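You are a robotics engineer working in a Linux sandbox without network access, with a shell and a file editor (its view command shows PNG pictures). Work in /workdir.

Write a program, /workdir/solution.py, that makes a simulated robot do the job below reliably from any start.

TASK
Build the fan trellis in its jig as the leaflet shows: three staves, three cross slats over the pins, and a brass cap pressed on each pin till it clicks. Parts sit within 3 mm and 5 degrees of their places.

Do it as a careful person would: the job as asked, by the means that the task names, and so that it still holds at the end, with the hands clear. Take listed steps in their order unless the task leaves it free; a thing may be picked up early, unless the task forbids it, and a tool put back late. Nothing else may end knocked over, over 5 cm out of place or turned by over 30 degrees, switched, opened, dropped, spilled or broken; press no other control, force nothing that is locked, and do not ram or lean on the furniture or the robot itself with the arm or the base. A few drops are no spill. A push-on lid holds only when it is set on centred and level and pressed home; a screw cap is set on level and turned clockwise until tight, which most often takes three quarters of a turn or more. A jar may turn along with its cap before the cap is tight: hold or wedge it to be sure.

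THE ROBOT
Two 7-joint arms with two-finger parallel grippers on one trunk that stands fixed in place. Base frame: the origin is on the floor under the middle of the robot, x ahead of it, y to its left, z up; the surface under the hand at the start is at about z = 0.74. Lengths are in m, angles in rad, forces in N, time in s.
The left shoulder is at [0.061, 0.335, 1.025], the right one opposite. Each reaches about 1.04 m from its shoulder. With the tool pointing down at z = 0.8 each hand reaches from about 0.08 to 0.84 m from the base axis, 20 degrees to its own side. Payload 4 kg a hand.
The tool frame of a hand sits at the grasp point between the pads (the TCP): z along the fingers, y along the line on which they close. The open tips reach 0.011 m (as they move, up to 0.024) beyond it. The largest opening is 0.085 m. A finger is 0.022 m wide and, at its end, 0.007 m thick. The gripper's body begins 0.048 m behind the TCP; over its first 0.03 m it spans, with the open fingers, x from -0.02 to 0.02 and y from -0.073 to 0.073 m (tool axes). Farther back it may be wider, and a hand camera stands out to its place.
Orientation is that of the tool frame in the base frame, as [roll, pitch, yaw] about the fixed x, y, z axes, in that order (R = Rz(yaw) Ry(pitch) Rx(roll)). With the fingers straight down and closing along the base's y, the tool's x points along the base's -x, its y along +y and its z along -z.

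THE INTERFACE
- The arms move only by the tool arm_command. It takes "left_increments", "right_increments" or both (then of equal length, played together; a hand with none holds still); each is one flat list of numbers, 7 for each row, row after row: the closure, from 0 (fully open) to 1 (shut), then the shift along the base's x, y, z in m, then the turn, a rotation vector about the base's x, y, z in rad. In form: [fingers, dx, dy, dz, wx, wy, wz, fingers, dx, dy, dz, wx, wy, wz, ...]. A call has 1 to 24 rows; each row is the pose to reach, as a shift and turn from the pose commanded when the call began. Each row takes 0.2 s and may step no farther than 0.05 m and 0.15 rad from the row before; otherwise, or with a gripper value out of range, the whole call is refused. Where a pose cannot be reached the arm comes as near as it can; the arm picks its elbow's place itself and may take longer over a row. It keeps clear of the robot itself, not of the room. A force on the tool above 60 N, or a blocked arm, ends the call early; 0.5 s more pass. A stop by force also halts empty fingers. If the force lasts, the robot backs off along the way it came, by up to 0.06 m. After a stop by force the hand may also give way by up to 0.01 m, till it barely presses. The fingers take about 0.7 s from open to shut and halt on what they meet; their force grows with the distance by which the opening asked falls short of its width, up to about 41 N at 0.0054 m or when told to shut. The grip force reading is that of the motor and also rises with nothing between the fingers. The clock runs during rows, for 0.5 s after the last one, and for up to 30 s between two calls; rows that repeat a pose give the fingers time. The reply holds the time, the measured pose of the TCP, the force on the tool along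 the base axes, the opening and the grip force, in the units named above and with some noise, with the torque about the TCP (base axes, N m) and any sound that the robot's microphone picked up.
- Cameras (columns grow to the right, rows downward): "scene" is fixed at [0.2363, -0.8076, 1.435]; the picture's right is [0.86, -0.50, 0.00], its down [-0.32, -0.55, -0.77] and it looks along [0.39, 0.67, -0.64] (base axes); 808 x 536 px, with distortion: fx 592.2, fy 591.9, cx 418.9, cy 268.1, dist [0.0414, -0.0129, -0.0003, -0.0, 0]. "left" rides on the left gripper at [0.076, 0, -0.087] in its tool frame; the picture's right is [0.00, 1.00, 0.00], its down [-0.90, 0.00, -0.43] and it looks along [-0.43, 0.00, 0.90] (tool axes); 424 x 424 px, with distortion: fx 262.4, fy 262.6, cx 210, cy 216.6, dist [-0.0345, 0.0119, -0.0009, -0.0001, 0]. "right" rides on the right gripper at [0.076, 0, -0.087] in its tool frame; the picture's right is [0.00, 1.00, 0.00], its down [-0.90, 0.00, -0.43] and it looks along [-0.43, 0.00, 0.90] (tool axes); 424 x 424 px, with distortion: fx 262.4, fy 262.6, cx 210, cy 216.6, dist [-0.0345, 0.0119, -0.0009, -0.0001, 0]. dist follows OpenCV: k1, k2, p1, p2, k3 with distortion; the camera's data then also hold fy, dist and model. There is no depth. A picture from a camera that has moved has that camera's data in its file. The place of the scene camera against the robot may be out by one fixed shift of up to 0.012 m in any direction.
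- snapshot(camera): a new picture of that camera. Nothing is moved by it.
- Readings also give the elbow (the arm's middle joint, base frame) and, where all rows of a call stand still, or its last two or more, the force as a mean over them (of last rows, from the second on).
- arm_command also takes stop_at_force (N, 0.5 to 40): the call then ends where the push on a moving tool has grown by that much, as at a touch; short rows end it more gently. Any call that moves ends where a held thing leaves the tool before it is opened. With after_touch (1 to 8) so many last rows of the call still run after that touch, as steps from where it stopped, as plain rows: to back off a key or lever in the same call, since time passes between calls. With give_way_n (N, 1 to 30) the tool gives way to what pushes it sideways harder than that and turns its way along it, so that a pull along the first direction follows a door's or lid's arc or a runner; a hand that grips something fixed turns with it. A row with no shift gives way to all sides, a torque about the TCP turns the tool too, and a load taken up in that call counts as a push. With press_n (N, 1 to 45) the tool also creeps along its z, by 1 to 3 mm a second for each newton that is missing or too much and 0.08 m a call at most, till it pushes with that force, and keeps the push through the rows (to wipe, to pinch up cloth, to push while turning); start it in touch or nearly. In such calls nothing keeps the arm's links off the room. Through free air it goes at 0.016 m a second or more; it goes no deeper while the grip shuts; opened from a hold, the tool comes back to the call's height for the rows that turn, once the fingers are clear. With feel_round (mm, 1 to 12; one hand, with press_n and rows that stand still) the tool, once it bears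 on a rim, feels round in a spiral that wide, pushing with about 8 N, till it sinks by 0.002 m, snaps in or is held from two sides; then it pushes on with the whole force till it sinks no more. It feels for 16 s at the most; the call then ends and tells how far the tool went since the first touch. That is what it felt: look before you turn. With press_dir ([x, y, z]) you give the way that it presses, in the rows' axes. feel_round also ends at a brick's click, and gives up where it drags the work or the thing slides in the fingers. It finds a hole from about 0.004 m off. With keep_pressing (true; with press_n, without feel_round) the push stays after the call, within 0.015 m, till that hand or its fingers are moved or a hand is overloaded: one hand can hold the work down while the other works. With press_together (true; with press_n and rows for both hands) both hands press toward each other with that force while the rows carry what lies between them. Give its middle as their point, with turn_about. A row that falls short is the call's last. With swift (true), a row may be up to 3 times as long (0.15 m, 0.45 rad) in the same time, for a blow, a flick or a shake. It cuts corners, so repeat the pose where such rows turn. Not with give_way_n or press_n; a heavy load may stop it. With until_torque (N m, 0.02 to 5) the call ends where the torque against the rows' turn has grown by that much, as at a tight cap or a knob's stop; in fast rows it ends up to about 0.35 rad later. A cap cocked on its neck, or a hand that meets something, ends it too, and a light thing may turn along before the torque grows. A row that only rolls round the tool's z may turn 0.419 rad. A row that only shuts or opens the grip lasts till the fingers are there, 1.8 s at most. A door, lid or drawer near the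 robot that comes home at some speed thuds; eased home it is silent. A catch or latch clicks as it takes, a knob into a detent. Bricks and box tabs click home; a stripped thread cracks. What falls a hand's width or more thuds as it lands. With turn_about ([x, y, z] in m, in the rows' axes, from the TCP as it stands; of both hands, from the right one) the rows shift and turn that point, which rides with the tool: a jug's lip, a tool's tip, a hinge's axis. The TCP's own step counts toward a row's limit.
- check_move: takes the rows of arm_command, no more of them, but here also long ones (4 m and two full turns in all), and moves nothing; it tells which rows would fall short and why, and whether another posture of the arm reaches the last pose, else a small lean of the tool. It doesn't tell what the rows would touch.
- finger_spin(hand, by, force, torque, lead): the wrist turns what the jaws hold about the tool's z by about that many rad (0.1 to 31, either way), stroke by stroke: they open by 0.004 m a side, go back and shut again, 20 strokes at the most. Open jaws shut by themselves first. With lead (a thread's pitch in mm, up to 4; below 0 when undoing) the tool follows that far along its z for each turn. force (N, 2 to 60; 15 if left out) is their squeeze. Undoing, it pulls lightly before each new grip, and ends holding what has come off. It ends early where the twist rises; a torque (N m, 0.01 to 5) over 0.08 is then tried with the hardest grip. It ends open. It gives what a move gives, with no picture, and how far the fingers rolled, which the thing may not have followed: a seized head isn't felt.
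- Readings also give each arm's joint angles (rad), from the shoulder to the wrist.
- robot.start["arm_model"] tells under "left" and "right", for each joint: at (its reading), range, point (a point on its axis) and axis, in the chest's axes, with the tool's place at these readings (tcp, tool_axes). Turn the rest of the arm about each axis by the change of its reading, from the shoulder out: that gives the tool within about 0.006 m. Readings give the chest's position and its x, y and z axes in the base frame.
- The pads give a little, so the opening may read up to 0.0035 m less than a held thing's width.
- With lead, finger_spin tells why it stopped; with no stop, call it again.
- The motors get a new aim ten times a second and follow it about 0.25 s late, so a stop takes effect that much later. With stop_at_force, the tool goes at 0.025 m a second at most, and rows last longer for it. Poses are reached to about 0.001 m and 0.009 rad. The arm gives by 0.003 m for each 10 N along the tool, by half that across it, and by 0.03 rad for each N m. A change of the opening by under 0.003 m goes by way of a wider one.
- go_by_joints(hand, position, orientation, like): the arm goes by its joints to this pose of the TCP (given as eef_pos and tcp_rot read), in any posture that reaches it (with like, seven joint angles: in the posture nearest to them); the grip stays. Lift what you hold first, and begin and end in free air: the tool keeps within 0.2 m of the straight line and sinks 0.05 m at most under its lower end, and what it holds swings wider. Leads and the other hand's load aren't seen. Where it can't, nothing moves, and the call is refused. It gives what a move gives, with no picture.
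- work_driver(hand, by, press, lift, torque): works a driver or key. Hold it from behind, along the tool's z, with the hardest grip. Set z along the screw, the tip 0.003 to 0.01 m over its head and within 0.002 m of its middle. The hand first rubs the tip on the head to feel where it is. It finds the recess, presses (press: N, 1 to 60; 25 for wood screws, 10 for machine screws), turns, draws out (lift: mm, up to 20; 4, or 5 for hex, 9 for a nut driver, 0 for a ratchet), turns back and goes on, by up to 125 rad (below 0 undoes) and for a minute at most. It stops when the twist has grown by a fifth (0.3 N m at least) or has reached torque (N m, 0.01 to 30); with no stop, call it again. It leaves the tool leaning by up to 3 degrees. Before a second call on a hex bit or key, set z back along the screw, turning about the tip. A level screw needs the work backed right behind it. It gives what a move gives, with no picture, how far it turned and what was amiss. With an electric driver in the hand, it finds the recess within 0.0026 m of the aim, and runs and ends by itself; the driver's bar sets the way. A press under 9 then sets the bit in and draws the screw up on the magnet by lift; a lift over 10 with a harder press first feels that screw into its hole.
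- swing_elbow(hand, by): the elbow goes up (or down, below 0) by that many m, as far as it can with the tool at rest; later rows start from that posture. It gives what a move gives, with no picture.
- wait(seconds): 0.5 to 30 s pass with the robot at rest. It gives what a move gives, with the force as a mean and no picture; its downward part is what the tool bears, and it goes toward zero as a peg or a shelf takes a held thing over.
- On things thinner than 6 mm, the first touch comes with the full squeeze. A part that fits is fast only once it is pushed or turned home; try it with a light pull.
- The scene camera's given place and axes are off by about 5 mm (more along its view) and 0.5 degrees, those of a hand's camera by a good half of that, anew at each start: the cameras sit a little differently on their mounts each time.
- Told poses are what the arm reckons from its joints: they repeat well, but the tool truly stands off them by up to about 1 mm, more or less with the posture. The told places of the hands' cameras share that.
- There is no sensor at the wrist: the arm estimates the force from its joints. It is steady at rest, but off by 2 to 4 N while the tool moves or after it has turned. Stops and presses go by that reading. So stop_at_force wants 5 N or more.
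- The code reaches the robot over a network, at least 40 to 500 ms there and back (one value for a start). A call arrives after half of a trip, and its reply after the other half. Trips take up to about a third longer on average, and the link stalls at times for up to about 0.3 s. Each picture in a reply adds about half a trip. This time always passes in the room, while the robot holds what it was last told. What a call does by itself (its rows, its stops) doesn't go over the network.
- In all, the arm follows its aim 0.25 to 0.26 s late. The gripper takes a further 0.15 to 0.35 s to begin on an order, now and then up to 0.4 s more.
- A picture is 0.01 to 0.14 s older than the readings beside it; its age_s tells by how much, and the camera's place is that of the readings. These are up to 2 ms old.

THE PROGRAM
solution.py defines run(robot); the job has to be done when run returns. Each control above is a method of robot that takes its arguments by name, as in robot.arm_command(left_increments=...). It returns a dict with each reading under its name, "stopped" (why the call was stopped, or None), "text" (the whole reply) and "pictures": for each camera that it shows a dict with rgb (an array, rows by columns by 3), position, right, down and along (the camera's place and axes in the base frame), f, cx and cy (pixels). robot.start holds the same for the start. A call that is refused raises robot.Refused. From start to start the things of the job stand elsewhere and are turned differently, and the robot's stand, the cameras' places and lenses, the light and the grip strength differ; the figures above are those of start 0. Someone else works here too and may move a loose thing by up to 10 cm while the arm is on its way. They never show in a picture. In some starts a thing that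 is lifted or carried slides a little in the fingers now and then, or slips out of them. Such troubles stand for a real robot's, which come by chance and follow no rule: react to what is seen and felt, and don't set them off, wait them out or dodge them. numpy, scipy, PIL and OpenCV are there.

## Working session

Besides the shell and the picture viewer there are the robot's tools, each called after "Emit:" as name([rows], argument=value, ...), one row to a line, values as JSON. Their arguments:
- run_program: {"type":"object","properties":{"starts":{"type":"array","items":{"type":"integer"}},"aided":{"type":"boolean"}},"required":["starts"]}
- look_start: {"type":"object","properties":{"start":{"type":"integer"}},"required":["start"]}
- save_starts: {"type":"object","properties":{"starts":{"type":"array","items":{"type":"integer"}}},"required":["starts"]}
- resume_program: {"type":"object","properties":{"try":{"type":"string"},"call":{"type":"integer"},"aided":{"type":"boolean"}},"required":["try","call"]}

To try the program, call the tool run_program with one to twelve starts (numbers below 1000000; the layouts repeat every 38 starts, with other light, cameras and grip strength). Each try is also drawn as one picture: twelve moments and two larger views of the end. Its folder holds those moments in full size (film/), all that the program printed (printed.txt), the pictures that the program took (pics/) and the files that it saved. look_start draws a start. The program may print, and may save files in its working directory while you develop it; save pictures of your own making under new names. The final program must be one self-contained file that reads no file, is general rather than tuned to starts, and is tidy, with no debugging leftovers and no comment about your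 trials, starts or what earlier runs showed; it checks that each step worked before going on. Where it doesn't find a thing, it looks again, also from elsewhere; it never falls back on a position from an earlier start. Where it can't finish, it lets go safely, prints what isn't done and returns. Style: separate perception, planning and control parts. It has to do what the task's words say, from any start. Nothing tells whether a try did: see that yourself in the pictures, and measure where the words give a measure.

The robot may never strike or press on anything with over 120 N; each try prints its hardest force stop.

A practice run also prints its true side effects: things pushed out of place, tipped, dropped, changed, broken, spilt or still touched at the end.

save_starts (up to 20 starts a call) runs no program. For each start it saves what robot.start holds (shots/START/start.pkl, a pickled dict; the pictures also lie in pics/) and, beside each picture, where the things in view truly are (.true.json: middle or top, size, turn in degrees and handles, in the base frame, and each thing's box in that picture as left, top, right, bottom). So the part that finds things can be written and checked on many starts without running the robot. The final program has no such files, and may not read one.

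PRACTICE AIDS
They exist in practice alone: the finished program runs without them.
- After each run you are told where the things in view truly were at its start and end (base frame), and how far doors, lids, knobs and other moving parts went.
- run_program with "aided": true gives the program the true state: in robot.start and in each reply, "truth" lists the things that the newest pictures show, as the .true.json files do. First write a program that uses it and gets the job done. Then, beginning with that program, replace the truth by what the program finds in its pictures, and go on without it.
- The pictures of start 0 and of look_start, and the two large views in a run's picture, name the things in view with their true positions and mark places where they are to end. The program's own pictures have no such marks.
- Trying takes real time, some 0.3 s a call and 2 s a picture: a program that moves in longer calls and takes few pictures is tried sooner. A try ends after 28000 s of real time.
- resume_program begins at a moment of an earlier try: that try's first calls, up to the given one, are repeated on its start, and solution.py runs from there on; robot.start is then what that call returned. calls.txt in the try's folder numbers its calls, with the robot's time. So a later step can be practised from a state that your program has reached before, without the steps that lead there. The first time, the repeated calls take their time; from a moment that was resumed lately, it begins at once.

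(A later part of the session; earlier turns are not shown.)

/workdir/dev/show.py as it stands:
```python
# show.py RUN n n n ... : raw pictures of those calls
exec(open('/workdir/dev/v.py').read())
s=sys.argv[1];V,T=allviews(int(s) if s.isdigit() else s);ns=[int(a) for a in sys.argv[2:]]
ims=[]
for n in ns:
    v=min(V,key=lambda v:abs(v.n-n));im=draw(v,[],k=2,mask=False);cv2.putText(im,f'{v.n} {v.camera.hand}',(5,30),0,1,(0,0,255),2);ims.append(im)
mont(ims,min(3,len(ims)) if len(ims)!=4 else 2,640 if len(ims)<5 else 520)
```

Emit:
run_program(starts=[0,2,3,4,5,7,13,17,18,20,28,30], aided=true)

```text
start 0: the program ran to its end; ended at 1516 s after 762 calls; force stops 0; side effects: none; picture: runs/010_start0/film.png
truly, at the start (base frame, m): white trellis jig middle [0.587, -0.062, 0.759], turned 81.0 degrees; pinned stave middle [0.66, 0.165, 0.764], turned 0.0 degrees; pinned stave middle [0.66, 0.285, 0.764], turned 0.0 degrees; notched stave middle [0.66, 0.225, 0.757], turned 0.0 degrees; short cross slat middle [0.703, -0.29, 0.761], turned -90.0 degrees; medium cross slat middle [0.703, -0.345, 0.761], turned -90.0 degrees; long cross slat middle [0.703, -0.4, 0.761], turned -90.0 degrees; brass dome cap middle [0.769, -0.189, 0.756], turned 23.0 degrees; brass dome cap middle [0.768, -0.434, 0.756], turned -15.0 degrees; brass dome cap middle [0.524, -0.499, 0.747], turned -39.0 degrees; brass dome cap middle [0.434, -0.349, 0.747], turned 129.0 degrees; brass dome cap middle [0.448, -0.454, 0.747], turned 103.0 degrees; brass dome cap middle [0.481, -0.33, 0.747], turned -36.0 degrees; trellis kit board middle [0.66, -0.06, 0.748], turned -90.0 degrees
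truly, at the end (base frame, m): white trellis jig middle [0.587, -0.061, 0.759], turned 81.0 degrees; pinned stave middle [0.531, -0.055, 0.776], turned 95.0 degrees; pinned stave middle [0.642, -0.073, 0.776], turned 67.0 degrees; notched stave middle [0.588, -0.06, 0.769], turned 81.0 degrees; short cross slat middle [0.581, -0.103, 0.777], turned -99.0 degrees; medium cross slat middle [0.593, -0.026, 0.777], turned -99.0 degrees; long cross slat middle [0.606, 0.051, 0.777], turned -99.0 degrees; brass dome cap middle [0.528, -0.015, 0.789], turned 56.0 degrees; brass dome cap middle [0.627, -0.11, 0.789], turned 31.0 degrees; brass dome cap middle [0.658, -0.036, 0.789], turned 101.0 degrees; brass dome cap middle [0.689, 0.037, 0.789], turned 174.0 degrees; brass dome cap middle [0.521, 0.065, 0.789], turned 160.0 degrees; brass dome cap middle [0.535, -0.095, 0.789], turned -16.0 degrees; trellis kit board middle [0.66, -0.06, 0.748], turned -90.0 degrees
[77] left pinned stave: the left arm was stopped: stopped in row 10 (left hand): the held thing left the tool; the commanded pose is now the measured one
[197] medium slat: the right arm was stopped: stopped in row 7 (right hand): the held thing left the tool; the commanded pose is now the measured one
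[313] left cap of the medium slat: the cap has been moved
[442] right cap of the medium slat: the cap is not where it was
[519] right cap of the medium slat: the part does not go in
[557] right cap of the medium slat: the cap is not where it was
[634] right cap of the medium slat: the part does not go in
[697] right cap of the long slat: no such part is to be seen
[762] The trellis is built.

start 2: the program ran to its end; ended at 1108 s after 564 calls; force stops 0; side effects: none; picture: runs/010_start2/film.png
truly, at the start (base frame, m): white trellis jig middle [0.579, 0.111, 0.759], turned 6.0 degrees; pinned stave middle [0.66, 0.265, 0.764], turned 0.0 degrees; pinned stave middle [0.615, 0.469, 0.763], turned -43.0 degrees; notched stave middle [0.66, 0.325, 0.757], turned 0.0 degrees; short cross slat middle [0.703, -0.19, 0.761], turned -90.0 degrees; medium cross slat middle [0.703, -0.245, 0.761], turned -90.0 degrees; long cross slat middle [0.703, -0.3, 0.761], turned -90.0 degrees; brass dome cap middle [0.424, -0.188, 0.747], turned 167.0 degrees; brass dome cap middle [0.522, -0.292, 0.756], turned 180.0 degrees; brass dome cap middle [0.809, -0.391, 0.747], turned -41.0 degrees; brass dome cap middle [0.417, -0.268, 0.747], turned 143.0 degrees; brass dome cap middle [0.555, -0.205, 0.756], turned -100.0 degrees; brass dome cap middle [0.445, -0.136, 0.747], turned -151.0 degrees; trellis kit board middle [0.66, 0.04, 0.748], turned -90.0 degrees
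truly, at the end (base frame, m): white trellis jig middle [0.579, 0.111, 0.759], turned 6.0 degrees; pinned stave middle [0.572, 0.167, 0.776], turned 19.0 degrees; pinned stave middle [0.582, 0.055, 0.776], turned -9.0 degrees; notched stave middle [0.582, 0.111, 0.769], turned 5.0 degrees; short cross slat middle [0.539, 0.107, 0.777], turned 5.0 degrees; medium cross slat middle [0.616, 0.114, 0.777], turned 5.0 degrees; long cross slat middle [0.694, 0.122, 0.777], turned 5.0 degrees; brass dome cap middle [0.542, 0.061, 0.789], turned -155.0 degrees; brass dome cap middle [0.621, 0.049, 0.789], turned 139.0 degrees; brass dome cap middle [0.809, -0.391, 0.747], turned -41.0 degrees; brass dome cap middle [0.7, 0.037, 0.789], turned 158.0 degrees; brass dome cap middle [0.61, 0.18, 0.789], turned -71.0 degrees; brass dome cap middle [0.534, 0.153, 0.789], turned -130.0 degrees; trellis leaflet middle [0.942, -0.153, 0.873], turned -91.0 degrees; silver flecked pothos middle [0.947, -0.484, 0.838], turned 90.0 degrees; rust glazed pot middle [0.945, -0.49, 0.78], turned 90.0 degrees
[360] left cap of the long slat: no hand gets at the part
[398] left cap of the long slat: no hand gets at the part
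[432] left cap of the long slat: no hand gets at the part
[460] left cap of the long slat: there is no way to look at it closely
[496] left cap of the long slat: no hand gets at the part
[529] left cap of the long slat: no hand gets at the part
[563] left cap of the long slat: no hand gets at the part
[564] Not done: left cap of the long slat

start 3: the program ran to its end; ended at 2391 s after 1213 calls; force stops 0; side effects: none; picture: runs/010_start3/film.png
truly, at the start (base frame, m): white trellis jig middle [0.485, 0.046, 0.758], turned 145.0 degrees; pinned stave middle [0.66, 0.265, 0.764], turned 0.0 degrees; pinned stave middle [0.569, 0.365, 0.764], turned 3.0 degrees; notched stave middle [0.66, 0.325, 0.757], turned 0.0 degrees; short cross slat middle [0.703, -0.19, 0.761], turned -90.0 degrees; medium cross slat middle [0.703, -0.245, 0.761], turned -90.0 degrees; long cross slat middle [0.703, -0.3, 0.761], turned -90.0 degrees; brass dome cap middle [0.516, -0.342, 0.756], turned 116.0 degrees; brass dome cap middle [0.788, -0.127, 0.756], turned 26.0 degrees; brass dome cap middle [0.508, -0.419, 0.747], turned 173.0 degrees; brass dome cap middle [0.73, -0.418, 0.747], turned 179.0 degrees; brass dome cap middle [0.615, -0.344, 0.756], turned 38.0 degrees; brass dome cap middle [0.631, -0.379, 0.756], turned -174.0 degrees; trellis kit board middle [0.66, 0.04, 0.748], turned -90.0 degrees
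truly, at the end (base frame, m): white trellis jig middle [0.485, 0.048, 0.758], turned 144.0 degrees; pinned stave middle [0.519, 0.092, 0.777], turned 130.0 degrees; pinned stave middle [0.453, 0.0, 0.774], turned 158.0 degrees; notched stave middle [0.483, 0.049, 0.769], turned 144.0 degrees; short cross slat middle [0.517, 0.023, 0.778], turned -36.0 degrees; medium cross slat middle [0.454, 0.069, 0.775], turned -36.0 degrees; long cross slat middle [0.391, 0.114, 0.773], turned -36.0 degrees; brass dome cap middle [0.415, 0.015, 0.785], turned 173.0 degrees; brass dome cap middle [0.49, -0.014, 0.788], turned 0.0 degrees; brass dome cap middle [0.441, 0.184, 0.786], turned -146.0 degrees; brass dome cap middle [0.493, 0.123, 0.788], turned -36.0 degrees; brass dome cap middle [0.341, 0.045, 0.782], turned 119.0 degrees; brass dome cap middle [0.544, 0.062, 0.79], turned -111.0 degrees; trellis kit board middle [0.66, 0.04, 0.748], turned -90.0 degrees
[118] left pinned stave: the left arm was stopped: stopped in row 10 (left hand): the held thing left the tool; the commanded pose is now the measured one
[285] long slat: the part does not go in
[362] long slat: the part does not go in
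[436] long slat: the part does not go in
[552] left cap of the medium slat: the pin is not bare
[600] left cap of the medium slat: the pin is not bare
[648] left cap of the medium slat: the pin is not bare
[726] left cap of the long slat: the pin is not bare
[832] right cap of the medium slat: the cap has been moved
[868] right cap of the medium slat: the cap has been moved
[909] right cap of the medium slat: a move of the right arm was refused: it found no way there; nothing moved
[941] right cap of the medium slat: there is no way to look at it closely
[1035] right cap of the medium slat: the part does not go in
[1096] right cap of the medium slat: the right arm was stopped: stopped in row 8 (right hand): the held thing left the tool; the commanded pose is now the measured one
[1213] The trellis is built.

start 4: the program ran to its end; ended at 968 s after 528 calls; force stops 0; side effects: none; picture: runs/010_start4/film.png
truly, at the start (base frame, m): white trellis jig middle [0.59, 0.03, 0.759], turned -34.0 degrees; pinned stave middle [0.616, 0.424, 0.764], turned 4.0 degrees; pinned stave middle [0.66, 0.385, 0.764], turned 0.0 degrees; notched stave middle [0.66, 0.325, 0.757], turned 0.0 degrees; short cross slat middle [0.703, -0.19, 0.761], turned -90.0 degrees; medium cross slat middle [0.703, -0.245, 0.761], turned -90.0 degrees; long cross slat middle [0.703, -0.3, 0.761], turned -90.0 degrees; brass dome cap middle [0.46, -0.324, 0.747], turned 97.0 degrees; brass dome cap middle [0.543, -0.342, 0.756], turned 173.0 degrees; brass dome cap middle [0.532, -0.194, 0.756], turned 144.0 degrees; brass dome cap middle [0.522, -0.408, 0.747], turned 134.0 degrees; brass dome cap middle [0.737, -0.369, 0.756], turned -99.0 degrees; brass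 dome cap middle [0.33, -0.113, 0.747], turned -13.0 degrees; trellis kit board middle [0.66, 0.04, 0.748], turned -90.0 degrees
truly, at the end (base frame, m): white trellis jig middle [0.59, 0.031, 0.759], turned -34.0 degrees; pinned stave middle [0.556, -0.014, 0.776], turned -48.0 degrees; pinned stave middle [0.619, 0.078, 0.776], turned -20.0 degrees; notched stave middle [0.593, 0.03, 0.769], turned -34.0 degrees; short cross slat middle [0.556, 0.054, 0.777], turned -34.0 degrees; medium cross slat middle [0.62, 0.01, 0.777], turned -34.0 degrees; long cross slat middle [0.684, -0.034, 0.777], turned -34.0 degrees; brass dome cap middle [0.529, 0.016, 0.789], turned -174.0 degrees; brass dome cap middle [0.583, -0.044, 0.789], turned -173.0 degrees; brass dome cap middle [0.582, 0.092, 0.789], turned 121.0 degrees; brass dome cap middle [0.636, -0.104, 0.789], turned -36.0 degrees; brass dome cap middle [0.732, 0.037, 0.789], turned -68.0 degrees; brass dome cap middle [0.657, 0.065, 0.789], turned 13.0 degrees; trellis kit board middle [0.66, 0.04, 0.748], turned -90.0 degrees
[132] long slat: the right arm was stopped: stopped in row 8 (right hand): the held thing left the tool; the commanded pose is now the measured one
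[148] short slat: the right arm fell short of its goal
[246] short slat: the right arm fell short of its goal
[528] The trellis is built.

start 5: the program ran to its end; ended at 1234 s after 606 calls; force stops 0; side effects: none; picture: runs/010_start5/film.png
truly, at the start (base frame, m): white trellis jig middle [0.581, 0.029, 0.759], turned -170.0 degrees; pinned stave middle [0.616, 0.239, 0.764], turned 12.0 degrees; pinned stave middle [0.66, 0.385, 0.764], turned 0.0 degrees; notched stave middle [0.66, 0.325, 0.757], turned 0.0 degrees; short cross slat middle [0.703, -0.19, 0.761], turned -90.0 degrees; medium cross slat middle [0.703, -0.245, 0.761], turned -90.0 degrees; long cross slat middle [0.703, -0.3, 0.761], turned -90.0 degrees; brass dome cap middle [0.634, -0.154, 0.756], turned 81.0 degrees; brass dome cap middle [0.483, -0.153, 0.747], turned -97.0 degrees; brass dome cap middle [0.575, -0.177, 0.756], turned 26.0 degrees; brass dome cap middle [0.328, -0.102, 0.747], turned -1.0 degrees; brass dome cap middle [0.775, -0.339, 0.756], turned 80.0 degrees; brass dome cap middle [0.649, -0.359, 0.756], turned 140.0 degrees; trellis kit board middle [0.66, 0.04, 0.748], turned -90.0 degrees
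truly, at the end (base frame, m): white trellis jig middle [0.581, 0.029, 0.759], turned -170.0 degrees; pinned stave middle [0.573, 0.085, 0.776], turned 176.0 degrees; pinned stave middle [0.594, -0.025, 0.776], turned -156.0 degrees; notched stave middle [0.58, 0.029, 0.769], turned -170.0 degrees; short cross slat middle [0.622, 0.036, 0.777], turned 10.0 degrees; medium cross slat middle [0.545, 0.023, 0.777], turned 10.0 degrees; long cross slat middle [0.469, 0.01, 0.777], turned 10.0 degrees; brass dome cap middle [0.63, -0.009, 0.789], turned 113.0 degrees; brass dome cap middle [0.484, -0.074, 0.789], turned 100.0 degrees; brass dome cap middle [0.557, -0.042, 0.789], turned 59.0 degrees; brass dome cap middle [0.534, 0.088, 0.789], turned 40.0 degrees; brass dome cap middle [0.454, 0.093, 0.789], turned -174.0 degrees; brass dome cap middle [0.613, 0.082, 0.789], turned 168.0 degrees; trellis kit board middle [0.66, 0.04, 0.748], turned -90.0 degrees
[164] long slat: no such part is to be seen
[317] left cap of the medium slat: the part does not go in
[471] right cap of the medium slat: the right arm was stopped: stopped in row 14 (right hand): the held thing left the tool; the commanded pose is now the measured one
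[606] The trellis is built.

start 7: the program ran to its end; ended at 1164 s after 524 calls; force stops 0; side effects: none; picture: runs/010_start7/film.png
truly, at the start (base frame, m): white trellis jig middle [0.537, 0.098, 0.759], turned -4.0 degrees; pinned stave middle [0.761, 0.093, 0.764], turned -90.0 degrees; pinned stave middle [0.632, 0.464, 0.764], turned -21.0 degrees; notched stave middle [0.649, 0.345, 0.757], turned -13.0 degrees; short cross slat middle [0.703, -0.19, 0.761], turned -90.0 degrees; medium cross slat middle [0.703, -0.245, 0.761], turned -90.0 degrees; long cross slat middle [0.703, -0.3, 0.761], turned -90.0 degrees; brass dome cap middle [0.461, -0.158, 0.747], turned -90.0 degrees; brass dome cap middle [0.562, -0.169, 0.756], turned -52.0 degrees; brass dome cap middle [0.519, -0.32, 0.756], turned -69.0 degrees; brass dome cap middle [0.673, -0.397, 0.747], turned -10.0 degrees; brass dome cap middle [0.478, -0.304, 0.747], turned -83.0 degrees; brass dome cap middle [0.615, -0.42, 0.747], turned 52.0 degrees; trellis kit board middle [0.66, 0.04, 0.748], turned -90.0 degrees
truly, at the end (base frame, m): white trellis jig middle [0.537, 0.098, 0.759], turned -4.0 degrees; pinned stave middle [0.538, 0.154, 0.776], turned 10.0 degrees; pinned stave middle [0.531, 0.042, 0.776], turned -18.0 degrees; notched stave middle [0.539, 0.098, 0.769], turned -4.0 degrees; short cross slat middle [0.496, 0.101, 0.777], turned -4.0 degrees; medium cross slat middle [0.573, 0.095, 0.777], turned -4.0 degrees; long cross slat middle [0.651, 0.09, 0.777], turned -4.0 degrees; brass dome cap middle [0.499, 0.147, 0.789], turned -86.0 degrees; brass dome cap middle [0.578, 0.161, 0.789], turned -40.0 degrees; brass dome cap middle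 [0.569, 0.029, 0.789], turned -44.0 degrees; brass dome cap middle [0.645, 0.004, 0.789], turned 136.0 degrees; brass dome cap middle [0.493, 0.054, 0.789], turned -14.0 degrees; brass dome cap middle [0.656, 0.175, 0.789], turned 61.0 degrees; trellis kit board middle [0.66, 0.04, 0.748], turned -90.0 degrees
[175] long slat: the long slat is not where it was
[374] left cap of the long slat: there is no way to look at it closely
[410] left cap of the long slat: no hand gets at the part
[524] The trellis is built.

start 13: the program ran to its end; ended at 831 s after 412 calls; force stops 0; side effects: none; picture: runs/010_start13/film.png
truly, at the start (base frame, m): white trellis jig middle [0.729, 0.024, 0.759], turned -99.0 degrees; pinned stave middle [0.71, 0.265, 0.764], turned 0.0 degrees; pinned stave middle [0.71, 0.385, 0.764], turned 0.0 degrees; notched stave middle [0.71, 0.325, 0.757], turned 0.0 degrees; short cross slat middle [0.753, -0.19, 0.761], turned -90.0 degrees; medium cross slat middle [0.753, -0.245, 0.761], turned -90.0 degrees; long cross slat middle [0.753, -0.3, 0.761], turned -90.0 degrees; brass dome cap middle [0.706, -0.365, 0.756], turned 165.0 degrees; brass dome cap middle [0.489, -0.121, 0.747], turned -57.0 degrees; brass dome cap middle [0.577, -0.352, 0.756], turned 32.0 degrees; brass dome cap middle [0.679, -0.333, 0.756], turned -61.0 degrees; brass dome cap middle [0.522, -0.114, 0.747], turned -85.0 degrees; brass dome cap middle [0.623, -0.248, 0.756], turned 140.0 degrees; trellis kit board middle [0.71, 0.04, 0.748], turned -90.0 degrees
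truly, at the end (base frame, m): white trellis jig middle [0.729, 0.024, 0.759], turned -99.0 degrees; pinned stave middle [0.785, 0.017, 0.776], turned -85.0 degrees; pinned stave middle [0.674, 0.035, 0.776], turned -113.0 degrees; notched stave middle [0.729, 0.022, 0.769], turned -99.0 degrees; short cross slat middle [0.735, 0.064, 0.777], turned -99.0 degrees; medium cross slat middle [0.723, -0.012, 0.777], turned -99.0 degrees; long cross slat middle [0.711, -0.089, 0.777], turned -99.0 degrees; brass dome cap middle [0.627, -0.075, 0.789], turned -176.0 degrees; brass dome cap middle [0.69, 0.072, 0.789], turned -43.0 degrees; brass dome cap middle [0.658, -0.002, 0.789], turned 106.0 degrees; brass dome cap middle [0.795, -0.102, 0.789], turned -16.0 degrees; brass dome cap middle [0.782, 0.057, 0.789], turned -98.0 degrees; brass dome cap middle [0.789, -0.023, 0.789], turned 107.0 degrees; trellis kit board middle [0.71, 0.04, 0.748], turned -90.0 degrees; trellis leaflet middle [0.998, -0.092, 0.873], turned -90.0 degrees
[412] The trellis is built.

start 17: the program ran to its end; ended at 878 s after 473 calls; force stops 0; side effects: none; picture: runs/010_start17/film.png
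truly, at the start (base frame, m): white trellis jig middle [0.55, 0.027, 0.759], turned -13.0 degrees; pinned stave middle [0.71, 0.215, 0.764], turned 0.0 degrees; pinned stave middle [0.69, 0.424, 0.763], turned 23.0 degrees; notched stave middle [0.594, 0.303, 0.757], turned 8.0 degrees; short cross slat middle [0.753, -0.24, 0.761], turned -90.0 degrees; medium cross slat middle [0.753, -0.295, 0.761], turned -90.0 degrees; long cross slat middle [0.753, -0.35, 0.761], turned -90.0 degrees; brass dome cap middle [0.829, -0.393, 0.756], turned -110.0 degrees; brass dome cap middle [0.62, -0.442, 0.747], turned 179.0 degrees; brass dome cap middle [0.717, -0.162, 0.756], turned -57.0 degrees; brass dome cap middle [0.71, -0.419, 0.756], turned 133.0 degrees; brass dome cap middle [0.606, -0.388, 0.756], turned 29.0 degrees; brass dome cap middle [0.623, -0.227, 0.756], turned -157.0 degrees; trellis kit board middle [0.71, -0.01, 0.748], turned -90.0 degrees
truly, at the end (base frame, m): white trellis jig middle [0.551, 0.028, 0.759], turned -13.0 degrees; pinned stave middle [0.56, 0.084, 0.776], turned 2.0 degrees; pinned stave middle [0.537, -0.026, 0.776], turned -27.0 degrees; notched stave middle [0.553, 0.027, 0.769], turned -13.0 degrees; short cross slat middle [0.51, 0.037, 0.777], turned -12.0 degrees; medium cross slat middle [0.586, 0.02, 0.777], turned -12.0 degrees; long cross slat middle [0.662, 0.003, 0.777], turned -13.0 degrees; brass dome cap middle [0.644, -0.08, 0.789], turned -74.0 degrees; brass dome cap middle [0.501, -0.008, 0.789], turned 24.0 degrees; brass dome cap middle [0.52, 0.082, 0.789], turned -41.0 degrees; brass dome cap middle [0.573, -0.044, 0.789], turned 153.0 degrees; brass dome cap middle [0.68, 0.087, 0.789], turned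 128.0 degrees; brass dome cap middle [0.6, 0.085, 0.789], turned -121.0 degrees; trellis kit board middle [0.71, -0.01, 0.748], turned -90.0 degrees
[77] left pinned stave: the left arm was stopped: stopped in row 7 (left hand): the held thing left the tool; the commanded pose is now the measured one
[205] long slat: no such part is to be seen
[473] The trellis is built.

start 18: the program ran to its end; ended at 1312 s after 608 calls; force stops 0; side effects: none; picture: runs/010_start18/film.png
truly, at the start (base frame, m): white trellis jig middle [0.665, 0.027, 0.759], turned 87.0 degrees; pinned stave middle [0.71, 0.265, 0.764], turned 0.0 degrees; pinned stave middle [0.71, 0.385, 0.764], turned 0.0 degrees; notched stave middle [0.692, 0.342, 0.757], turned -3.0 degrees; short cross slat middle [0.753, -0.19, 0.761], turned -90.0 degrees; medium cross slat middle [0.753, -0.245, 0.761], turned -90.0 degrees; long cross slat middle [0.753, -0.3, 0.761], turned -90.0 degrees; brass dome cap middle [0.484, -0.277, 0.747], turned -81.0 degrees; brass dome cap middle [0.821, -0.357, 0.756], turned 33.0 degrees; brass dome cap middle [0.659, -0.389, 0.747], turned 86.0 degrees; brass dome cap middle [0.533, -0.221, 0.747], turned -81.0 degrees; brass dome cap middle [0.83, -0.399, 0.747], turned 148.0 degrees; brass dome cap middle [0.617, -0.39, 0.747], turned -128.0 degrees; trellis kit board middle [0.71, 0.04, 0.748], turned -90.0 degrees
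truly, at the end (base frame, m): white trellis jig middle [0.666, 0.027, 0.759], turned 87.0 degrees; pinned stave middle [0.609, 0.027, 0.776], turned 101.0 degrees; pinned stave middle [0.722, 0.022, 0.776], turned 73.0 degrees; notched stave middle [0.666, 0.029, 0.769], turned 87.0 degrees; short cross slat middle [0.664, -0.014, 0.777], turned -93.0 degrees; medium cross slat middle [0.667, 0.064, 0.777], turned -93.0 degrees; long cross slat middle [0.671, 0.141, 0.777], turned -93.0 degrees; brass dome cap middle [0.601, 0.067, 0.789], turned -56.0 degrees; brass dome cap middle [0.71, -0.016, 0.789], turned 47.0 degrees; brass dome cap middle [0.733, 0.061, 0.789], turned 61.0 degrees; brass dome cap middle [0.617, -0.012, 0.789], turned 137.0 degrees; brass dome cap middle [0.756, 0.137, 0.789], turned -94.0 degrees; brass dome cap middle [0.585, 0.145, 0.789], turned 38.0 degrees; trellis kit board middle [0.71, 0.04, 0.748], turned -90.0 degrees
[134] right pinned stave: a move of the right arm was refused: it found no way there; nothing moved
[312] left cap of the medium slat: the cap has been moved
[453] left cap of the long slat: the part does not go in
[608] The trellis is built.

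start 20: the program ran to its end; ended at 802 s after 440 calls; force stops 0; side effects: none; picture: runs/010_start20/film.png
truly, at the start (base frame, m): white trellis jig middle [0.657, 0.009, 0.759], turned 89.0 degrees; pinned stave middle [0.575, 0.243, 0.764], turned -5.0 degrees; pinned stave middle [0.601, 0.444, 0.764], turned 145.0 degrees; notched stave middle [0.66, 0.325, 0.757], turned 0.0 degrees; short cross slat middle [0.703, -0.19, 0.761], turned -90.0 degrees; medium cross slat middle [0.703, -0.245, 0.761], turned -90.0 degrees; long cross slat middle [0.703, -0.3, 0.761], turned -90.0 degrees; brass dome cap middle [0.486, -0.056, 0.747], turned -53.0 degrees; brass dome cap middle [0.472, -0.361, 0.747], turned 14.0 degrees; brass dome cap middle [0.659, -0.344, 0.756], turned 115.0 degrees; brass dome cap middle [0.448, -0.085, 0.747], turned -165.0 degrees; brass dome cap middle [0.736, -0.353, 0.756], turned -44.0 degrees; brass dome cap middle [0.438, -0.256, 0.747], turned -154.0 degrees; trellis kit board middle [0.66, 0.04, 0.748], turned -90.0 degrees
truly, at the end (base frame, m): white trellis jig middle [0.657, 0.009, 0.759], turned 89.0 degrees; pinned stave middle [0.601, 0.008, 0.776], turned 103.0 degrees; pinned stave middle [0.713, 0.006, 0.776], turned 75.0 degrees; notched stave middle [0.658, 0.011, 0.769], turned 89.0 degrees; short cross slat middle [0.656, -0.032, 0.777], turned -91.0 degrees; medium cross slat middle [0.658, 0.045, 0.777], turned -91.0 degrees; long cross slat middle [0.659, 0.123, 0.777], turned -91.0 degrees; brass dome cap middle [0.61, -0.031, 0.789], turned -102.0 degrees; brass dome cap middle [0.744, 0.122, 0.789], turned 119.0 degrees; brass dome cap middle [0.703, -0.033, 0.789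], turned 48.0 degrees; brass dome cap middle [0.592, 0.047, 0.789], turned -145.0 degrees; brass dome cap middle [0.724, 0.045, 0.789], turned 1.0 degrees; brass dome cap middle [0.574, 0.125, 0.789], turned -124.0 degrees; trellis kit board middle [0.66, 0.04, 0.748], turned -90.0 degrees; trellis leaflet middle [0.946, -0.107, 0.873], turned -89.0 degrees
[440] The trellis is built.

start 28: the program ran to its end; ended at 797 s after 365 calls; force stops 0; side effects: none; picture: runs/010_start28/film.png
truly, at the start (base frame, m): white trellis jig middle [0.678, 0.036, 0.759], turned 78.0 degrees; pinned stave middle [0.667, 0.302, 0.764], turned -9.0 degrees; pinned stave middle [0.66, 0.385, 0.764], turned 0.0 degrees; notched stave middle [0.662, 0.476, 0.754], turned -7.0 degrees; short cross slat middle [0.703, -0.19, 0.761], turned -90.0 degrees; medium cross slat middle [0.703, -0.245, 0.761], turned -90.0 degrees; long cross slat middle [0.703, -0.3, 0.761], turned -90.0 degrees; brass dome cap middle [0.45, 0.092, 0.747], turned -65.0 degrees; brass dome cap middle [0.426, -0.149, 0.747], turned 93.0 degrees; brass dome cap middle [0.352, -0.115, 0.747], turned 27.0 degrees; brass dome cap middle [0.426, -0.297, 0.747], turned 64.0 degrees; brass dome cap middle [0.562, -0.371, 0.756], turned -113.0 degrees; brass dome cap middle [0.531, -0.267, 0.756], turned 77.0 degrees; trellis kit board middle [0.66, 0.04, 0.748], turned -90.0 degrees
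truly, at the end (base frame, m): white trellis jig middle [0.678, 0.036, 0.759], turned 78.0 degrees; pinned stave middle [0.623, 0.045, 0.776], turned 92.0 degrees; pinned stave middle [0.733, 0.022, 0.776], turned 64.0 degrees; notched stave middle [0.679, 0.038, 0.769], turned 78.0 degrees; short cross slat middle [0.67, -0.004, 0.777], turned -102.0 degrees; medium cross slat middle [0.687, 0.072, 0.777], turned -102.0 degrees; long cross slat middle [0.691, -0.153, 0.761], turned -92.0 degrees; brass dome cap middle [0.45, 0.092, 0.747], turned -65.0 degrees; brass dome cap middle [0.426, -0.149, 0.747], turned 93.0 degrees; brass dome cap middle [0.352, -0.115, 0.747], turned 27.0 degrees; brass dome cap middle [0.426, -0.297, 0.747], turned 64.0 degrees; brass dome cap middle [0.562, -0.371, 0.756], turned -113.0 degrees; brass dome cap middle [0.531, -0.267, 0.756], turned 77.0 degrees; trellis kit board middle [0.66, 0.04, 0.748], turned -90.0 degrees
[196] long slat: the right arm was stopped: stopped in row 16 (right hand): the held thing left the tool; the commanded pose is now the measured one
[229] long slat: no hand gets at the part
[256] long slat: no such part is to be seen
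[283] long slat: no such part is to be seen
[311] long slat: no such part is to be seen
[338] long slat: no such part is to be seen
[365] long slat: no such part is to be seen
[365] Not done: long slat, left cap of the short slat, left cap of the medium slat, left cap of the long slat, right cap of the short slat, right cap of the medium slat, right cap of the long slat

start 30: the program ran to its end; ended at 918 s after 471 calls; force stops 0; side effects: none; picture: runs/010_start30/film.png
truly, at the start (base frame, m): white trellis jig middle [0.578, 0.011, 0.759], turned 21.0 degrees; pinned stave middle [0.613, 0.366, 0.764], turned -178.0 degrees; pinned stave middle [0.716, 0.427, 0.764], turned -4.0 degrees; notched stave middle [0.66, 0.325, 0.757], turned 0.0 degrees; short cross slat middle [0.703, -0.19, 0.761], turned -90.0 degrees; medium cross slat middle [0.703, -0.245, 0.761], turned -90.0 degrees; long cross slat middle [0.703, -0.3, 0.761], turned -90.0 degrees; brass dome cap middle [0.47, -0.249, 0.747], turned -51.0 degrees; brass dome cap middle [0.507, -0.409, 0.748], turned -17.0 degrees; brass dome cap middle [0.474, -0.203, 0.747], turned -48.0 degrees; brass dome cap middle [0.632, -0.432, 0.747], turned -163.0 degrees; brass dome cap middle [0.527, -0.337, 0.756], turned 19.0 degrees; brass dome cap middle [0.405, -0.244, 0.747], turned 75.0 degrees; trellis kit board middle [0.66, 0.04, 0.748], turned -90.0 degrees
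truly, at the end (base frame, m): white trellis jig middle [0.579, 0.011, 0.759], turned 21.0 degrees; pinned stave middle [0.556, 0.063, 0.776], turned 35.0 degrees; pinned stave middle [0.597, -0.042, 0.776], turned 7.0 degrees; notched stave middle [0.581, 0.012, 0.769], turned 21.0 degrees; short cross slat middle [0.54, -0.004, 0.777], turned -159.0 degrees; medium cross slat middle [0.613, 0.025, 0.777], turned 21.0 degrees; long cross slat middle [0.685, 0.052, 0.777], turned -159.0 degrees; brass dome cap middle [0.589, 0.086, 0.789], turned -18.0 degrees; brass dome cap middle [0.654, 0.132, 0.789], turned -79.0 degrees; brass dome cap middle [0.523, 0.04, 0.789], turned -16.0 degrees; brass dome cap middle [0.716, -0.027, 0.789], turned -120.0 degrees; brass dome cap middle [0.636, -0.037, 0.789], turned 41.0 degrees; brass dome cap middle [0.557, -0.047, 0.789], turned 101.0 degrees; trellis kit board middle [0.66, 0.04, 0.748], turned -90.0 degrees
[174] long slat: the long slat is not where it was
[471] The trellis is built.
```

```bash
cd /workdir && sed -n '/^\[35[0-9]/,/^\[36[5-9]/p' runs/010_start2/log.txt | cut -c1-220 | head -12; echo; awk -F'[][ ]' '$2>=190 && $2<=260' runs/010_start28/log.txt | cut -c1-330
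```

```text
[351 685s] BUILT right cap of the long slat
[358 709s] JOINTS
[360 712s] accept cap 0.66 0.65 67.1 <cap e[1.3 -0.9 -0.5] t90/0>
[360 712s] plan inf None
[360 712s] plan inf None
[360 712s] SAY left cap of the long slat: no hand gets at the part
[363 722s] JOINTS
[388 759s] in slot? 0.29 left cap of the long slat
[388 759s] survey <board e[1.3 -0.1 0.9] t0/0> <jig e[1.5 -0.7 -1.0] t0/0> <notched e[1.8 -0.8 -0.0] t0/0> <pinned e[2.2 -0.2 -1.0] t0/0> <pinned e[2.3 -1.0 -0.1] t0/0> <short e[1.4 -0.7 -0.6] t0/0> <medium e[1.5 -0.6 -0
[390 768s] JOINTS
[398 787s] track 0.77 0.74 0.71 <jig e[0.8 -0.6 -0.3] t0/0>
[398 787s] accept cap 0.77 0.57 17.5 <cap NONE [707.9 213.6 766.7]>

[190 449s] accept long slat 0.95 0.96 489 <long e[-0.3 0.3 0.6] t1/0>
[190 449s] plan 4.34 right 2.88 18 0.032
[192 455s] accept long slat 0.94 0.88 382 <long e[-0.4 0.4 0.7] t1/0>
[194 460s] down [0.0 -0.5 0.8]
[195 462s] grip 18 [0.2 -0.2 1.2]
[196 466s] SAY long slat: the right arm was stopped: stopped in row 16 (right hand): the held thing left the tool; the commanded pose is now the measured one
[199 475s] JOINTS
[213 500s] JOINTS
[225 520s] in slot? 0.0568 long slat
[225 520s] slat? 0.87 0.38 0.34 23 23.5 <long e[-0.5 0.1 0.5] t1/52>
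[225 520s] slat? 0.0287 0.0443 0.0103 0 0 <long NONE [579.1 561.6 735.2]>
[225 520s] slat? 0.0315 0 0.0586 0 0 <long NONE [530.5 561.1 735.9]>
[225 520s] slat? 0.20 0 0.0429 0 7.24 <long NONE [532.2 562.1 752.0]>
[225 520s] slat? 0.0124 0 0.00937 0 0.0582 <long NONE [651.2 562.0 735.6]>
[225 520s] survey <board e[0.5 0.3 0.9] t0/0> <jig e[0.0 0.2 0.2] t0/0> <notched e[-0.3 0.2 1.2] t0/0> <pinned e[-0.1 0.6 0.4] t0/0> <pinned e[0.1 0.4 0.9] t0/0> <short e[0.1 0.4 0.6] t0/0> <medium e[-0.4 0.3 0.7] t0/0> <long e[-0.5 0.1 0.5] t1/52> <cap e[-0.2 -0.0 0.2] t0/0> <cap e[-0.1 1.1 0.7] t0/0> <cap e[-0.6 0.5 1.3] t0/0>
[229 532s] accept long slat 0.94 0.93 453 <long e[-0.6 -0.0 0.9] t50/52>
[229 532s] plan inf None
[229 532s] SAY long slat: no hand gets at the part
[256 581s] in slot? 0.0191 long slat
[256 581s] slat? 0.86 0.23 0.19 21.7 9.98 <long e[-0.6 0.3 -0.5] t2/52>
[256 581s] slat? 0.62 0.0828 0.11 -7.94 -1.68 <long NONE [623.2 42.5 770.9]>
[256 581s] slat? 0.27 0.11 0 5.76 0 <long NONE [794.7 -482.3 746.8]>
[256 581s] slat? 0.056 0 0.0819 0.58 0 <long NONE [641.1 -479.9 737.7]>
[256 581s] slat? 0.12 0.23 0 0 0 <long NONE [683.5 -480.6 733.9]>
[256 581s] survey <board e[0.3 0.2 0.9] t0/0> <jig e[0.1 0.3 -0.9] t0/0> <notched e[-0.1 0.4 0.1] t0/0> <pinned e[0.1 0.8 -0.5] t0/0> <pinned e[0.3 0.5 -0.2] t0/0> <short e[0.3 0.5 -0.3] t0/0> <medium e[-0.2 0.5 -0.4] t0/0> <cap e[-0.1 0.7 1.5] t0/0> <cap e[-0.1 0.8 1.6] t0/0> <cap e[-0.5 0.6 0.7] t0/0> <cap e[1.1 0.4 1.5] t0/0>
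[256 581s] SAY long slat: no such part is to be seen
```

```bash
cd /workdir && python dev/show.py 010_start28 227 229 && cp dev/a.png dev/b.png && python dev/show.py 010_start2 356 358 360
```

```text
(no output)
```

View /workdir/dev/b.png

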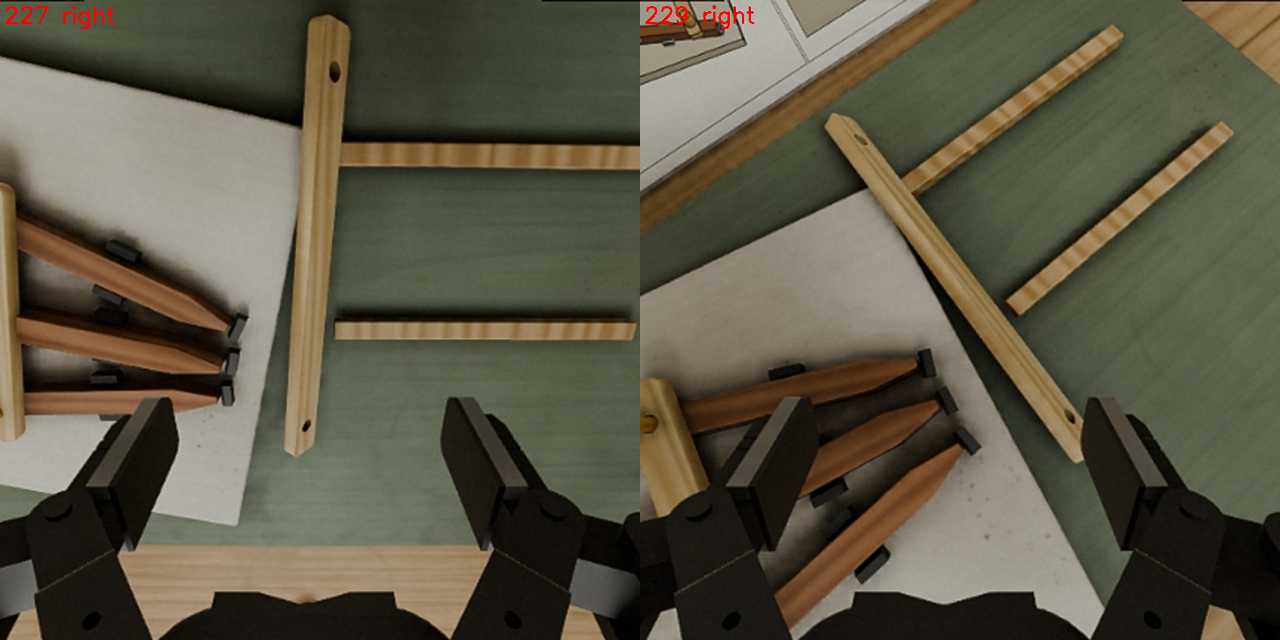

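View /workdir/dev/a.png

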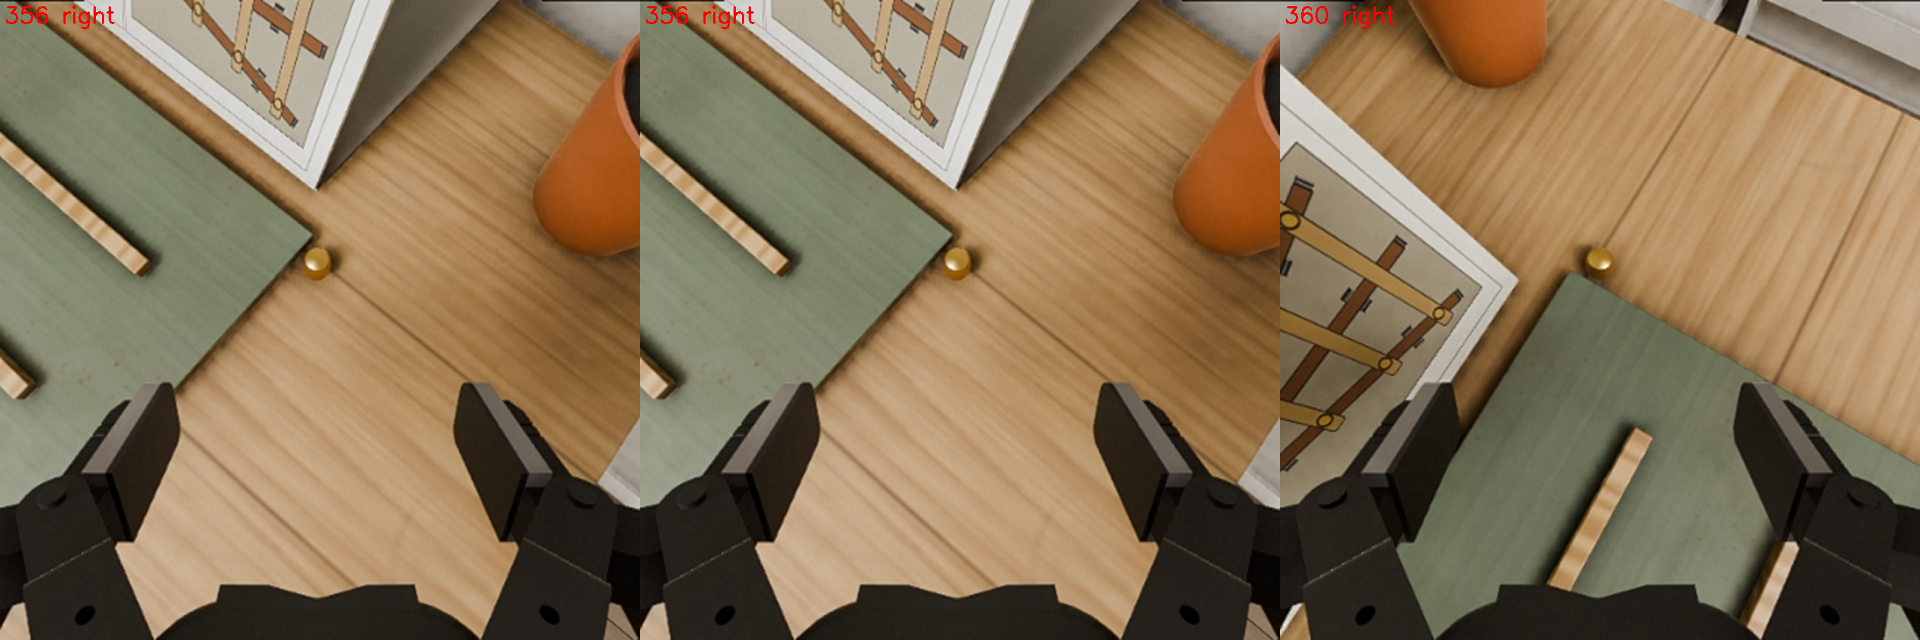

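```bash
cd /workdir && cat > dev/lg <<'E'
#!/bin/bash
# lg RUN from to [width]
awk -F'[][ ]' -v a=$2 -v b=$3 '$2>=a && $2<=b' /workdir/runs/$1/log.txt | grep -v 'JOINTS' | cut -c1-${4:-150}
E
chmod +x dev/lg; dev/lg 010_start3 255 285; echo; dev/lg 010_start3 470 552 | grep -v 'accept\|plan\|down\|grip'; dev/lg 010_start3 595 600;  dev/lg 010_start3 820 832
```

```text
[256 521s] track 0.83 0.83 0.88 <jig e[-0.3 1.0 -0.1] t3/2>
[258 523s] track 0.83 0.82 0.83 <jig e[-0.2 0.6 -0.3] t2/2>
[258 523s] load 0.70 454 [4.4 0.1 -0.7 -0.0 1.5 -0.2] <long e[-2.6 -3.3 -0.8] t4/2>
[262 530s] lowered [0.3 1.8 9.1]
[263 534s] WIGGLED [0.5 2.2 8.6]
[264 538s] WIGGLED [0.6 2.1 8.5]
[266 540s] track 0.83 0.83 0.84 <jig e[-0.4 1.1 0.1] t2/2>
[268 543s] track 0.82 0.81 0.81 <jig e[-0.2 1.0 -0.1] t2/2>
[268 543s] load 0.68 426 [11.2 -0.0 4.2 -0.0 2.5 -0.0] <long e[-8.3 -10.7 -7.1] t6/3>
[274 552s] lowered [0.9 1.4 9.1]
[275 556s] WIGGLED [1.0 1.9 8.3]
[276 560s] WIGGLED [1.2 2.1 8.2]
[278 562s] track 0.84 0.84 0.94 <jig e[-0.3 1.0 0.1] t2/2>
[280 564s] track 0.82 0.80 0.80 <jig e[-0.2 0.8 -0.1] t2/2>
[280 564s] load 0.61 459 [5.3 -0.0 3.2 -0.0 3.1 0.0] <long e[-10.4 -14.5 -8.8] t9/5>
[283 571s] lowered [-0.3 0.5 9.4]
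[284 574s] WIGGLED [-0.3 0.7 9.4]
[285 578s] WIGGLED [-0.2 0.8 9.4]
[285 578s] SAY long slat: the part does not go in

[470 928s] in slot? 0.0508 long slat
[470 928s] slat? 0.96 0.84 0.82 32.8 28.6 <long e[0.1 1.6 0.1] t1/0>
[470 928s] slat? 0.71 0.10 0.18 10.3 3.50 <long NONE [457.3 68.8 773.7]>
[470 928s] slat? 0.40 0.12 0.022 -14.3 -2.62 <long NONE [520.6 92.3 789.3]>
[470 928s] slat? 0.33 0.42 0.12 0 0 <long NONE [599.3 -398.2 727.6]>
[470 928s] slat? 0.25 0.42 0.19 0 -16.6 <long NONE [602.9 -402.4 749.7]>
[470 928s] survey <board [660.8 41.0 748.9] t0> <jig e[0.2 0.9 0.4] t2/2> <notched e[0.2 1.3 0.3] t2/2> <pinned e[-1.1 2.0 -0.1] t2/2> <pinned e[0.4 1
[482 958s] track 0.86 0.86 0.92 <jig e[0.0 0.5 0.0] t3/2>
[484 961s] track 0.87 0.87 0.91 <jig e[0.2 0.7 -0.1] t2/2>
[484 961s] load 0.67 637 [1.0 0.0 0.1 -0.0 0.6 -0.1] <long e[0.1 0.4 0.6] t3/3>
[489 969s] lowered [0.1 -0.4 1.1]
[496 985s] track 0.79 0.81 0.80 <jig e[-0.2 0.4 0.2] t2/2>
[496 985s] sits [-0.8 0.2 -0.6] [0.0 0.3 -0.3]
[496 985s] BUILT long slat
[517 1056s] track 0.80 0.80 0.84 <jig e[-0.2 1.4 -0.3] t2/2>
[519 1059s] track 0.80 0.81 0.89 <jig e[-0.2 1.7 -0.3] t2/2>
[519 1059s] load 0.84 139 [0.3 -0.2 -0.2 0.0 0.0 -0.0] <cap e[0.3 0.2 0.7] t2/2>
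[519 1059s] pin 0.71 [0.4 -0.3 0.0]
[525 1067s] entered [0.4 0.1 -0.4]
[532 1077s] press [0.6 0.1 -2.8] [1.1 0.4 9.2] [-0.8 -1.8 14.8] 1
[535 1082s] BUILT left cap of the short slat
[550 1118s] track 0.84 0.84 0.92 <jig e[0.2 0.2 0.1] t2/2>
[552 1121s] track 0.77 0.73 0.73 <jig e[0.3 0.2 0.2] t2/2>
[552 1121s] load 0.77 139 [-0.4 -0.0 -0.2 -0.0 0.0 -0.0] <cap e[-0.0 0.8 0.3] t2/2>
[552 1121s] pin 0.40 [0.1 -0.2 0.1]
[552 1121s] SAY left cap of the medium slat: the pin is not bare
[595 1204s] down [-0.1 0.3 -0.1]
[596 1205s] grip 14.8 [-0.1 0.2 -0.0]
[598 1209s] track 0.76 0.76 0.78 <jig e[-0.2 -0.7 -0.0] t2/2>
[600 1212s] track 0.76 0.76 0.83 <jig e[-0.3 -0.6 0.2] t2/2>
[600 1212s] load 0.82 150 [1.0 0.0 -0.1 -0.0 0.0 -0.0] <cap e[-0.6 -0.6 0.5] t3/3>
[600 1212s] pin 0.44 [0.0 0.2 0.1]
[600 1212s] SAY left cap of the medium slat: the pin is not bare
[821 1637s] press [1.5 0.0 -4.7] [3.0 -0.2 9.5] [0.3 -2.6 13.4] 1
[824 1641s] BUILT right cap of the short slat
[830 1653s] accept cap 0.51 0.49 65.6 <cap e[1.5 -0.2 0.4] t91/90>
[830 1653s] plan 1.87 right 1.28 34 0.028
[832 1659s] accept cap 0.46 0.33 93.2 <cap e[1.4 -0.3 0.6] t91/90>
[832 1659s] SAY right cap of the medium slat: the cap has been moved
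```

```bash
cd /workdir && dev/lg 010_start0 470 519 | grep -v 'track\|survey'; echo; dev/lg 010_start5 272 317 | grep -v 'track\|survey'| head -14; echo;  dev/lg 010_start18 405 453 | grep -v 'track\|survey' | head -14
```

```text
[471 945s] review 0.57 short slat
[471 945s] in slot? 0.18 right cap of the medium slat
[471 945s] in slot? 0.18 right cap of the long slat
[478 964s] accept cap 0.67 0.77 85.6 <cap e[0.4 0.2 1.9] t4/0>
[478 964s] plan 0.88 right 0 0 0.028
[480 970s] accept cap 0.68 0.68 90.2 <cap e[0.4 0.3 2.1] t4/0>
[482 974s] down [0.1 -0.7 0.3]
[483 976s] grip 15 [0.1 -0.6 0.3]
[519 1046s] SAY right cap of the medium slat: the part does not go in

[276 569s] accept cap 0.87 0.82 78.4 <cap e[0.2 -0.4 1.2] t2/0>
[276 569s] plan 0.43 right 0 0 0.028
[278 576s] accept cap 0.86 0.78 82.1 <cap e[0.2 -0.3 1.1] t2/0>
[280 580s] down [-0.2 0.4 0.6]
[281 582s] grip 14.9 [-0.2 0.4 0.7]
[317 646s] SAY left cap of the medium slat: the part does not go in

[409 887s] accept cap 0.70 0.61 85.8 <cap e[1.2 -0.1 2.2] t4/0>
[409 887s] plan 4.00 right 2.89 34 0.028
[411 893s] accept cap 0.72 0.75 98.2 <cap e[1.0 -0.1 1.4] t4/0>
[413 897s] down [-0.7 0.2 0.1]
[414 899s] grip 14.9 [-0.7 0.1 0.4]
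[453 992s] SAY left cap of the long slat: the part does not go in
```

```bash
cd /workdir; dev/lg 010_start0 484 519 | head -5; echo; dev/lg 010_start5 282 317 | head -5; echo;  dev/lg 010_start18 415 453 | head -5; echo; dev/lg 010_start3 240 256; dev/lg 010_start3 318 345 | grep -v 'survey\|slat?'
```

```text
[485 981s] track 0.75 0.75 0.67 <jig e[0.9 -0.4 0.5] t1/0>
[487 984s] track 0.74 0.72 0.48 <jig e[0.9 -0.2 0.6] t1/0>
[497 1005s] track 0.75 0.75 0.69 <jig e[1.0 -0.2 0.3] t1/0>
[499 1008s] track 0.74 0.73 0.49 <jig e[0.9 -0.2 0.4] t1/0>
[509 1028s] track 0.74 0.74 0.72 <jig e[0.9 -0.2 0.7] t1/0>

[283 585s] track 0.78 0.78 0.78 <jig e[0.1 -0.6 -0.1] t0/0>
[285 588s] track 0.76 0.73 0.53 <jig e[-0.0 -0.5 -0.5] t0/0>
[295 607s] track 0.79 0.79 0.79 <jig e[-0.1 -0.5 0.2] t0/0>
[297 609s] track 0.75 0.74 0.54 <jig e[-0.2 -0.4 -0.5] t0/0>
[307 628s] track 0.79 0.79 0.78 <jig e[0.3 -0.5 -0.0] t0/0>

[418 914s] track 0.79 0.79 0.53 <jig e[2.0 -0.5 0.4] t0/0>
[430 940s] track 0.79 0.79 0.51 <jig e[2.0 -0.3 0.4] t0/0>
[442 966s] track 0.79 0.79 0.52 <jig e[1.9 -0.6 0.4] t0/0>
[453 992s] SAY left cap of the long slat: the part does not go in

[243 494s] track 0.78 0.81 0.87 <jig e[-0.5 0.7 -0.0] t2/2>
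[243 494s] accept medium slat 0.80 0.79 426 <medium e[0.4 0.8 -0.8] t3/2>
[243 494s] sits [-0.5 -0.3 -1.1] [-0.2 0.6 -179.8]
[243 494s] BUILT medium slat
[248 504s] accept long slat 0.95 0.95 492 <long e[-0.0 0.8 0.1] t1/0>
[248 504s] plan 1.17 right 1.17 0 0.032
[250 509s] accept long slat 0.95 0.91 364 <long e[-0.1 0.8 0.1] t1/0>
[252 513s] down [-0.4 0.0 -0.2]
[253 514s] grip 18 [-0.3 0.0 0.2]
[256 521s] track 0.83 0.83 0.88 <jig e[-0.3 1.0 -0.1] t3/2>
[322 648s] accept long slat 0.95 0.95 540 <long e[0.0 0.7 0.2] t2/0>
[322 648s] plan 1.20 right 1.17 0 0.032
[324 654s] accept long slat 0.92 0.85 412 <long e[0.1 0.7 0.2] t2/0>
[326 658s] down [-0.0 -0.3 0.4]
[327 659s] grip 18 [-0.0 -0.2 0.3]
[329 664s] track 0.85 0.85 0.90 <jig e[-0.1 -0.0 0.3] t2/2>
[331 666s] track 0.84 0.82 0.78 <jig e[-0.1 -0.1 0.1] t2/2>
[331 666s] load 0.72 471 [-4.7 0.1 -1.2 -0.0 -1.7 -0.1] <long e[-3.2 -3.6 -1.1] t4/2>
[337 675s] lowered [0.8 1.7 9.2]
[338 679s] WIGGLED [0.8 1.8 8.5]
[339 683s] WIGGLED [1.0 2.0 8.2]
[341 685s] track 0.84 0.84 0.83 <jig e[0.1 0.3 0.5] t3/2>
[343 688s] track 0.83 0.82 0.79 <jig e[-0.1 0.1 0.2] t3/2>
[343 688s] load 0.68 434 [-10.5 -0.1 3.8 0.0 -2.0 -0.2] <long e[-8.0 -10.6 -7.2] t6/3>
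```

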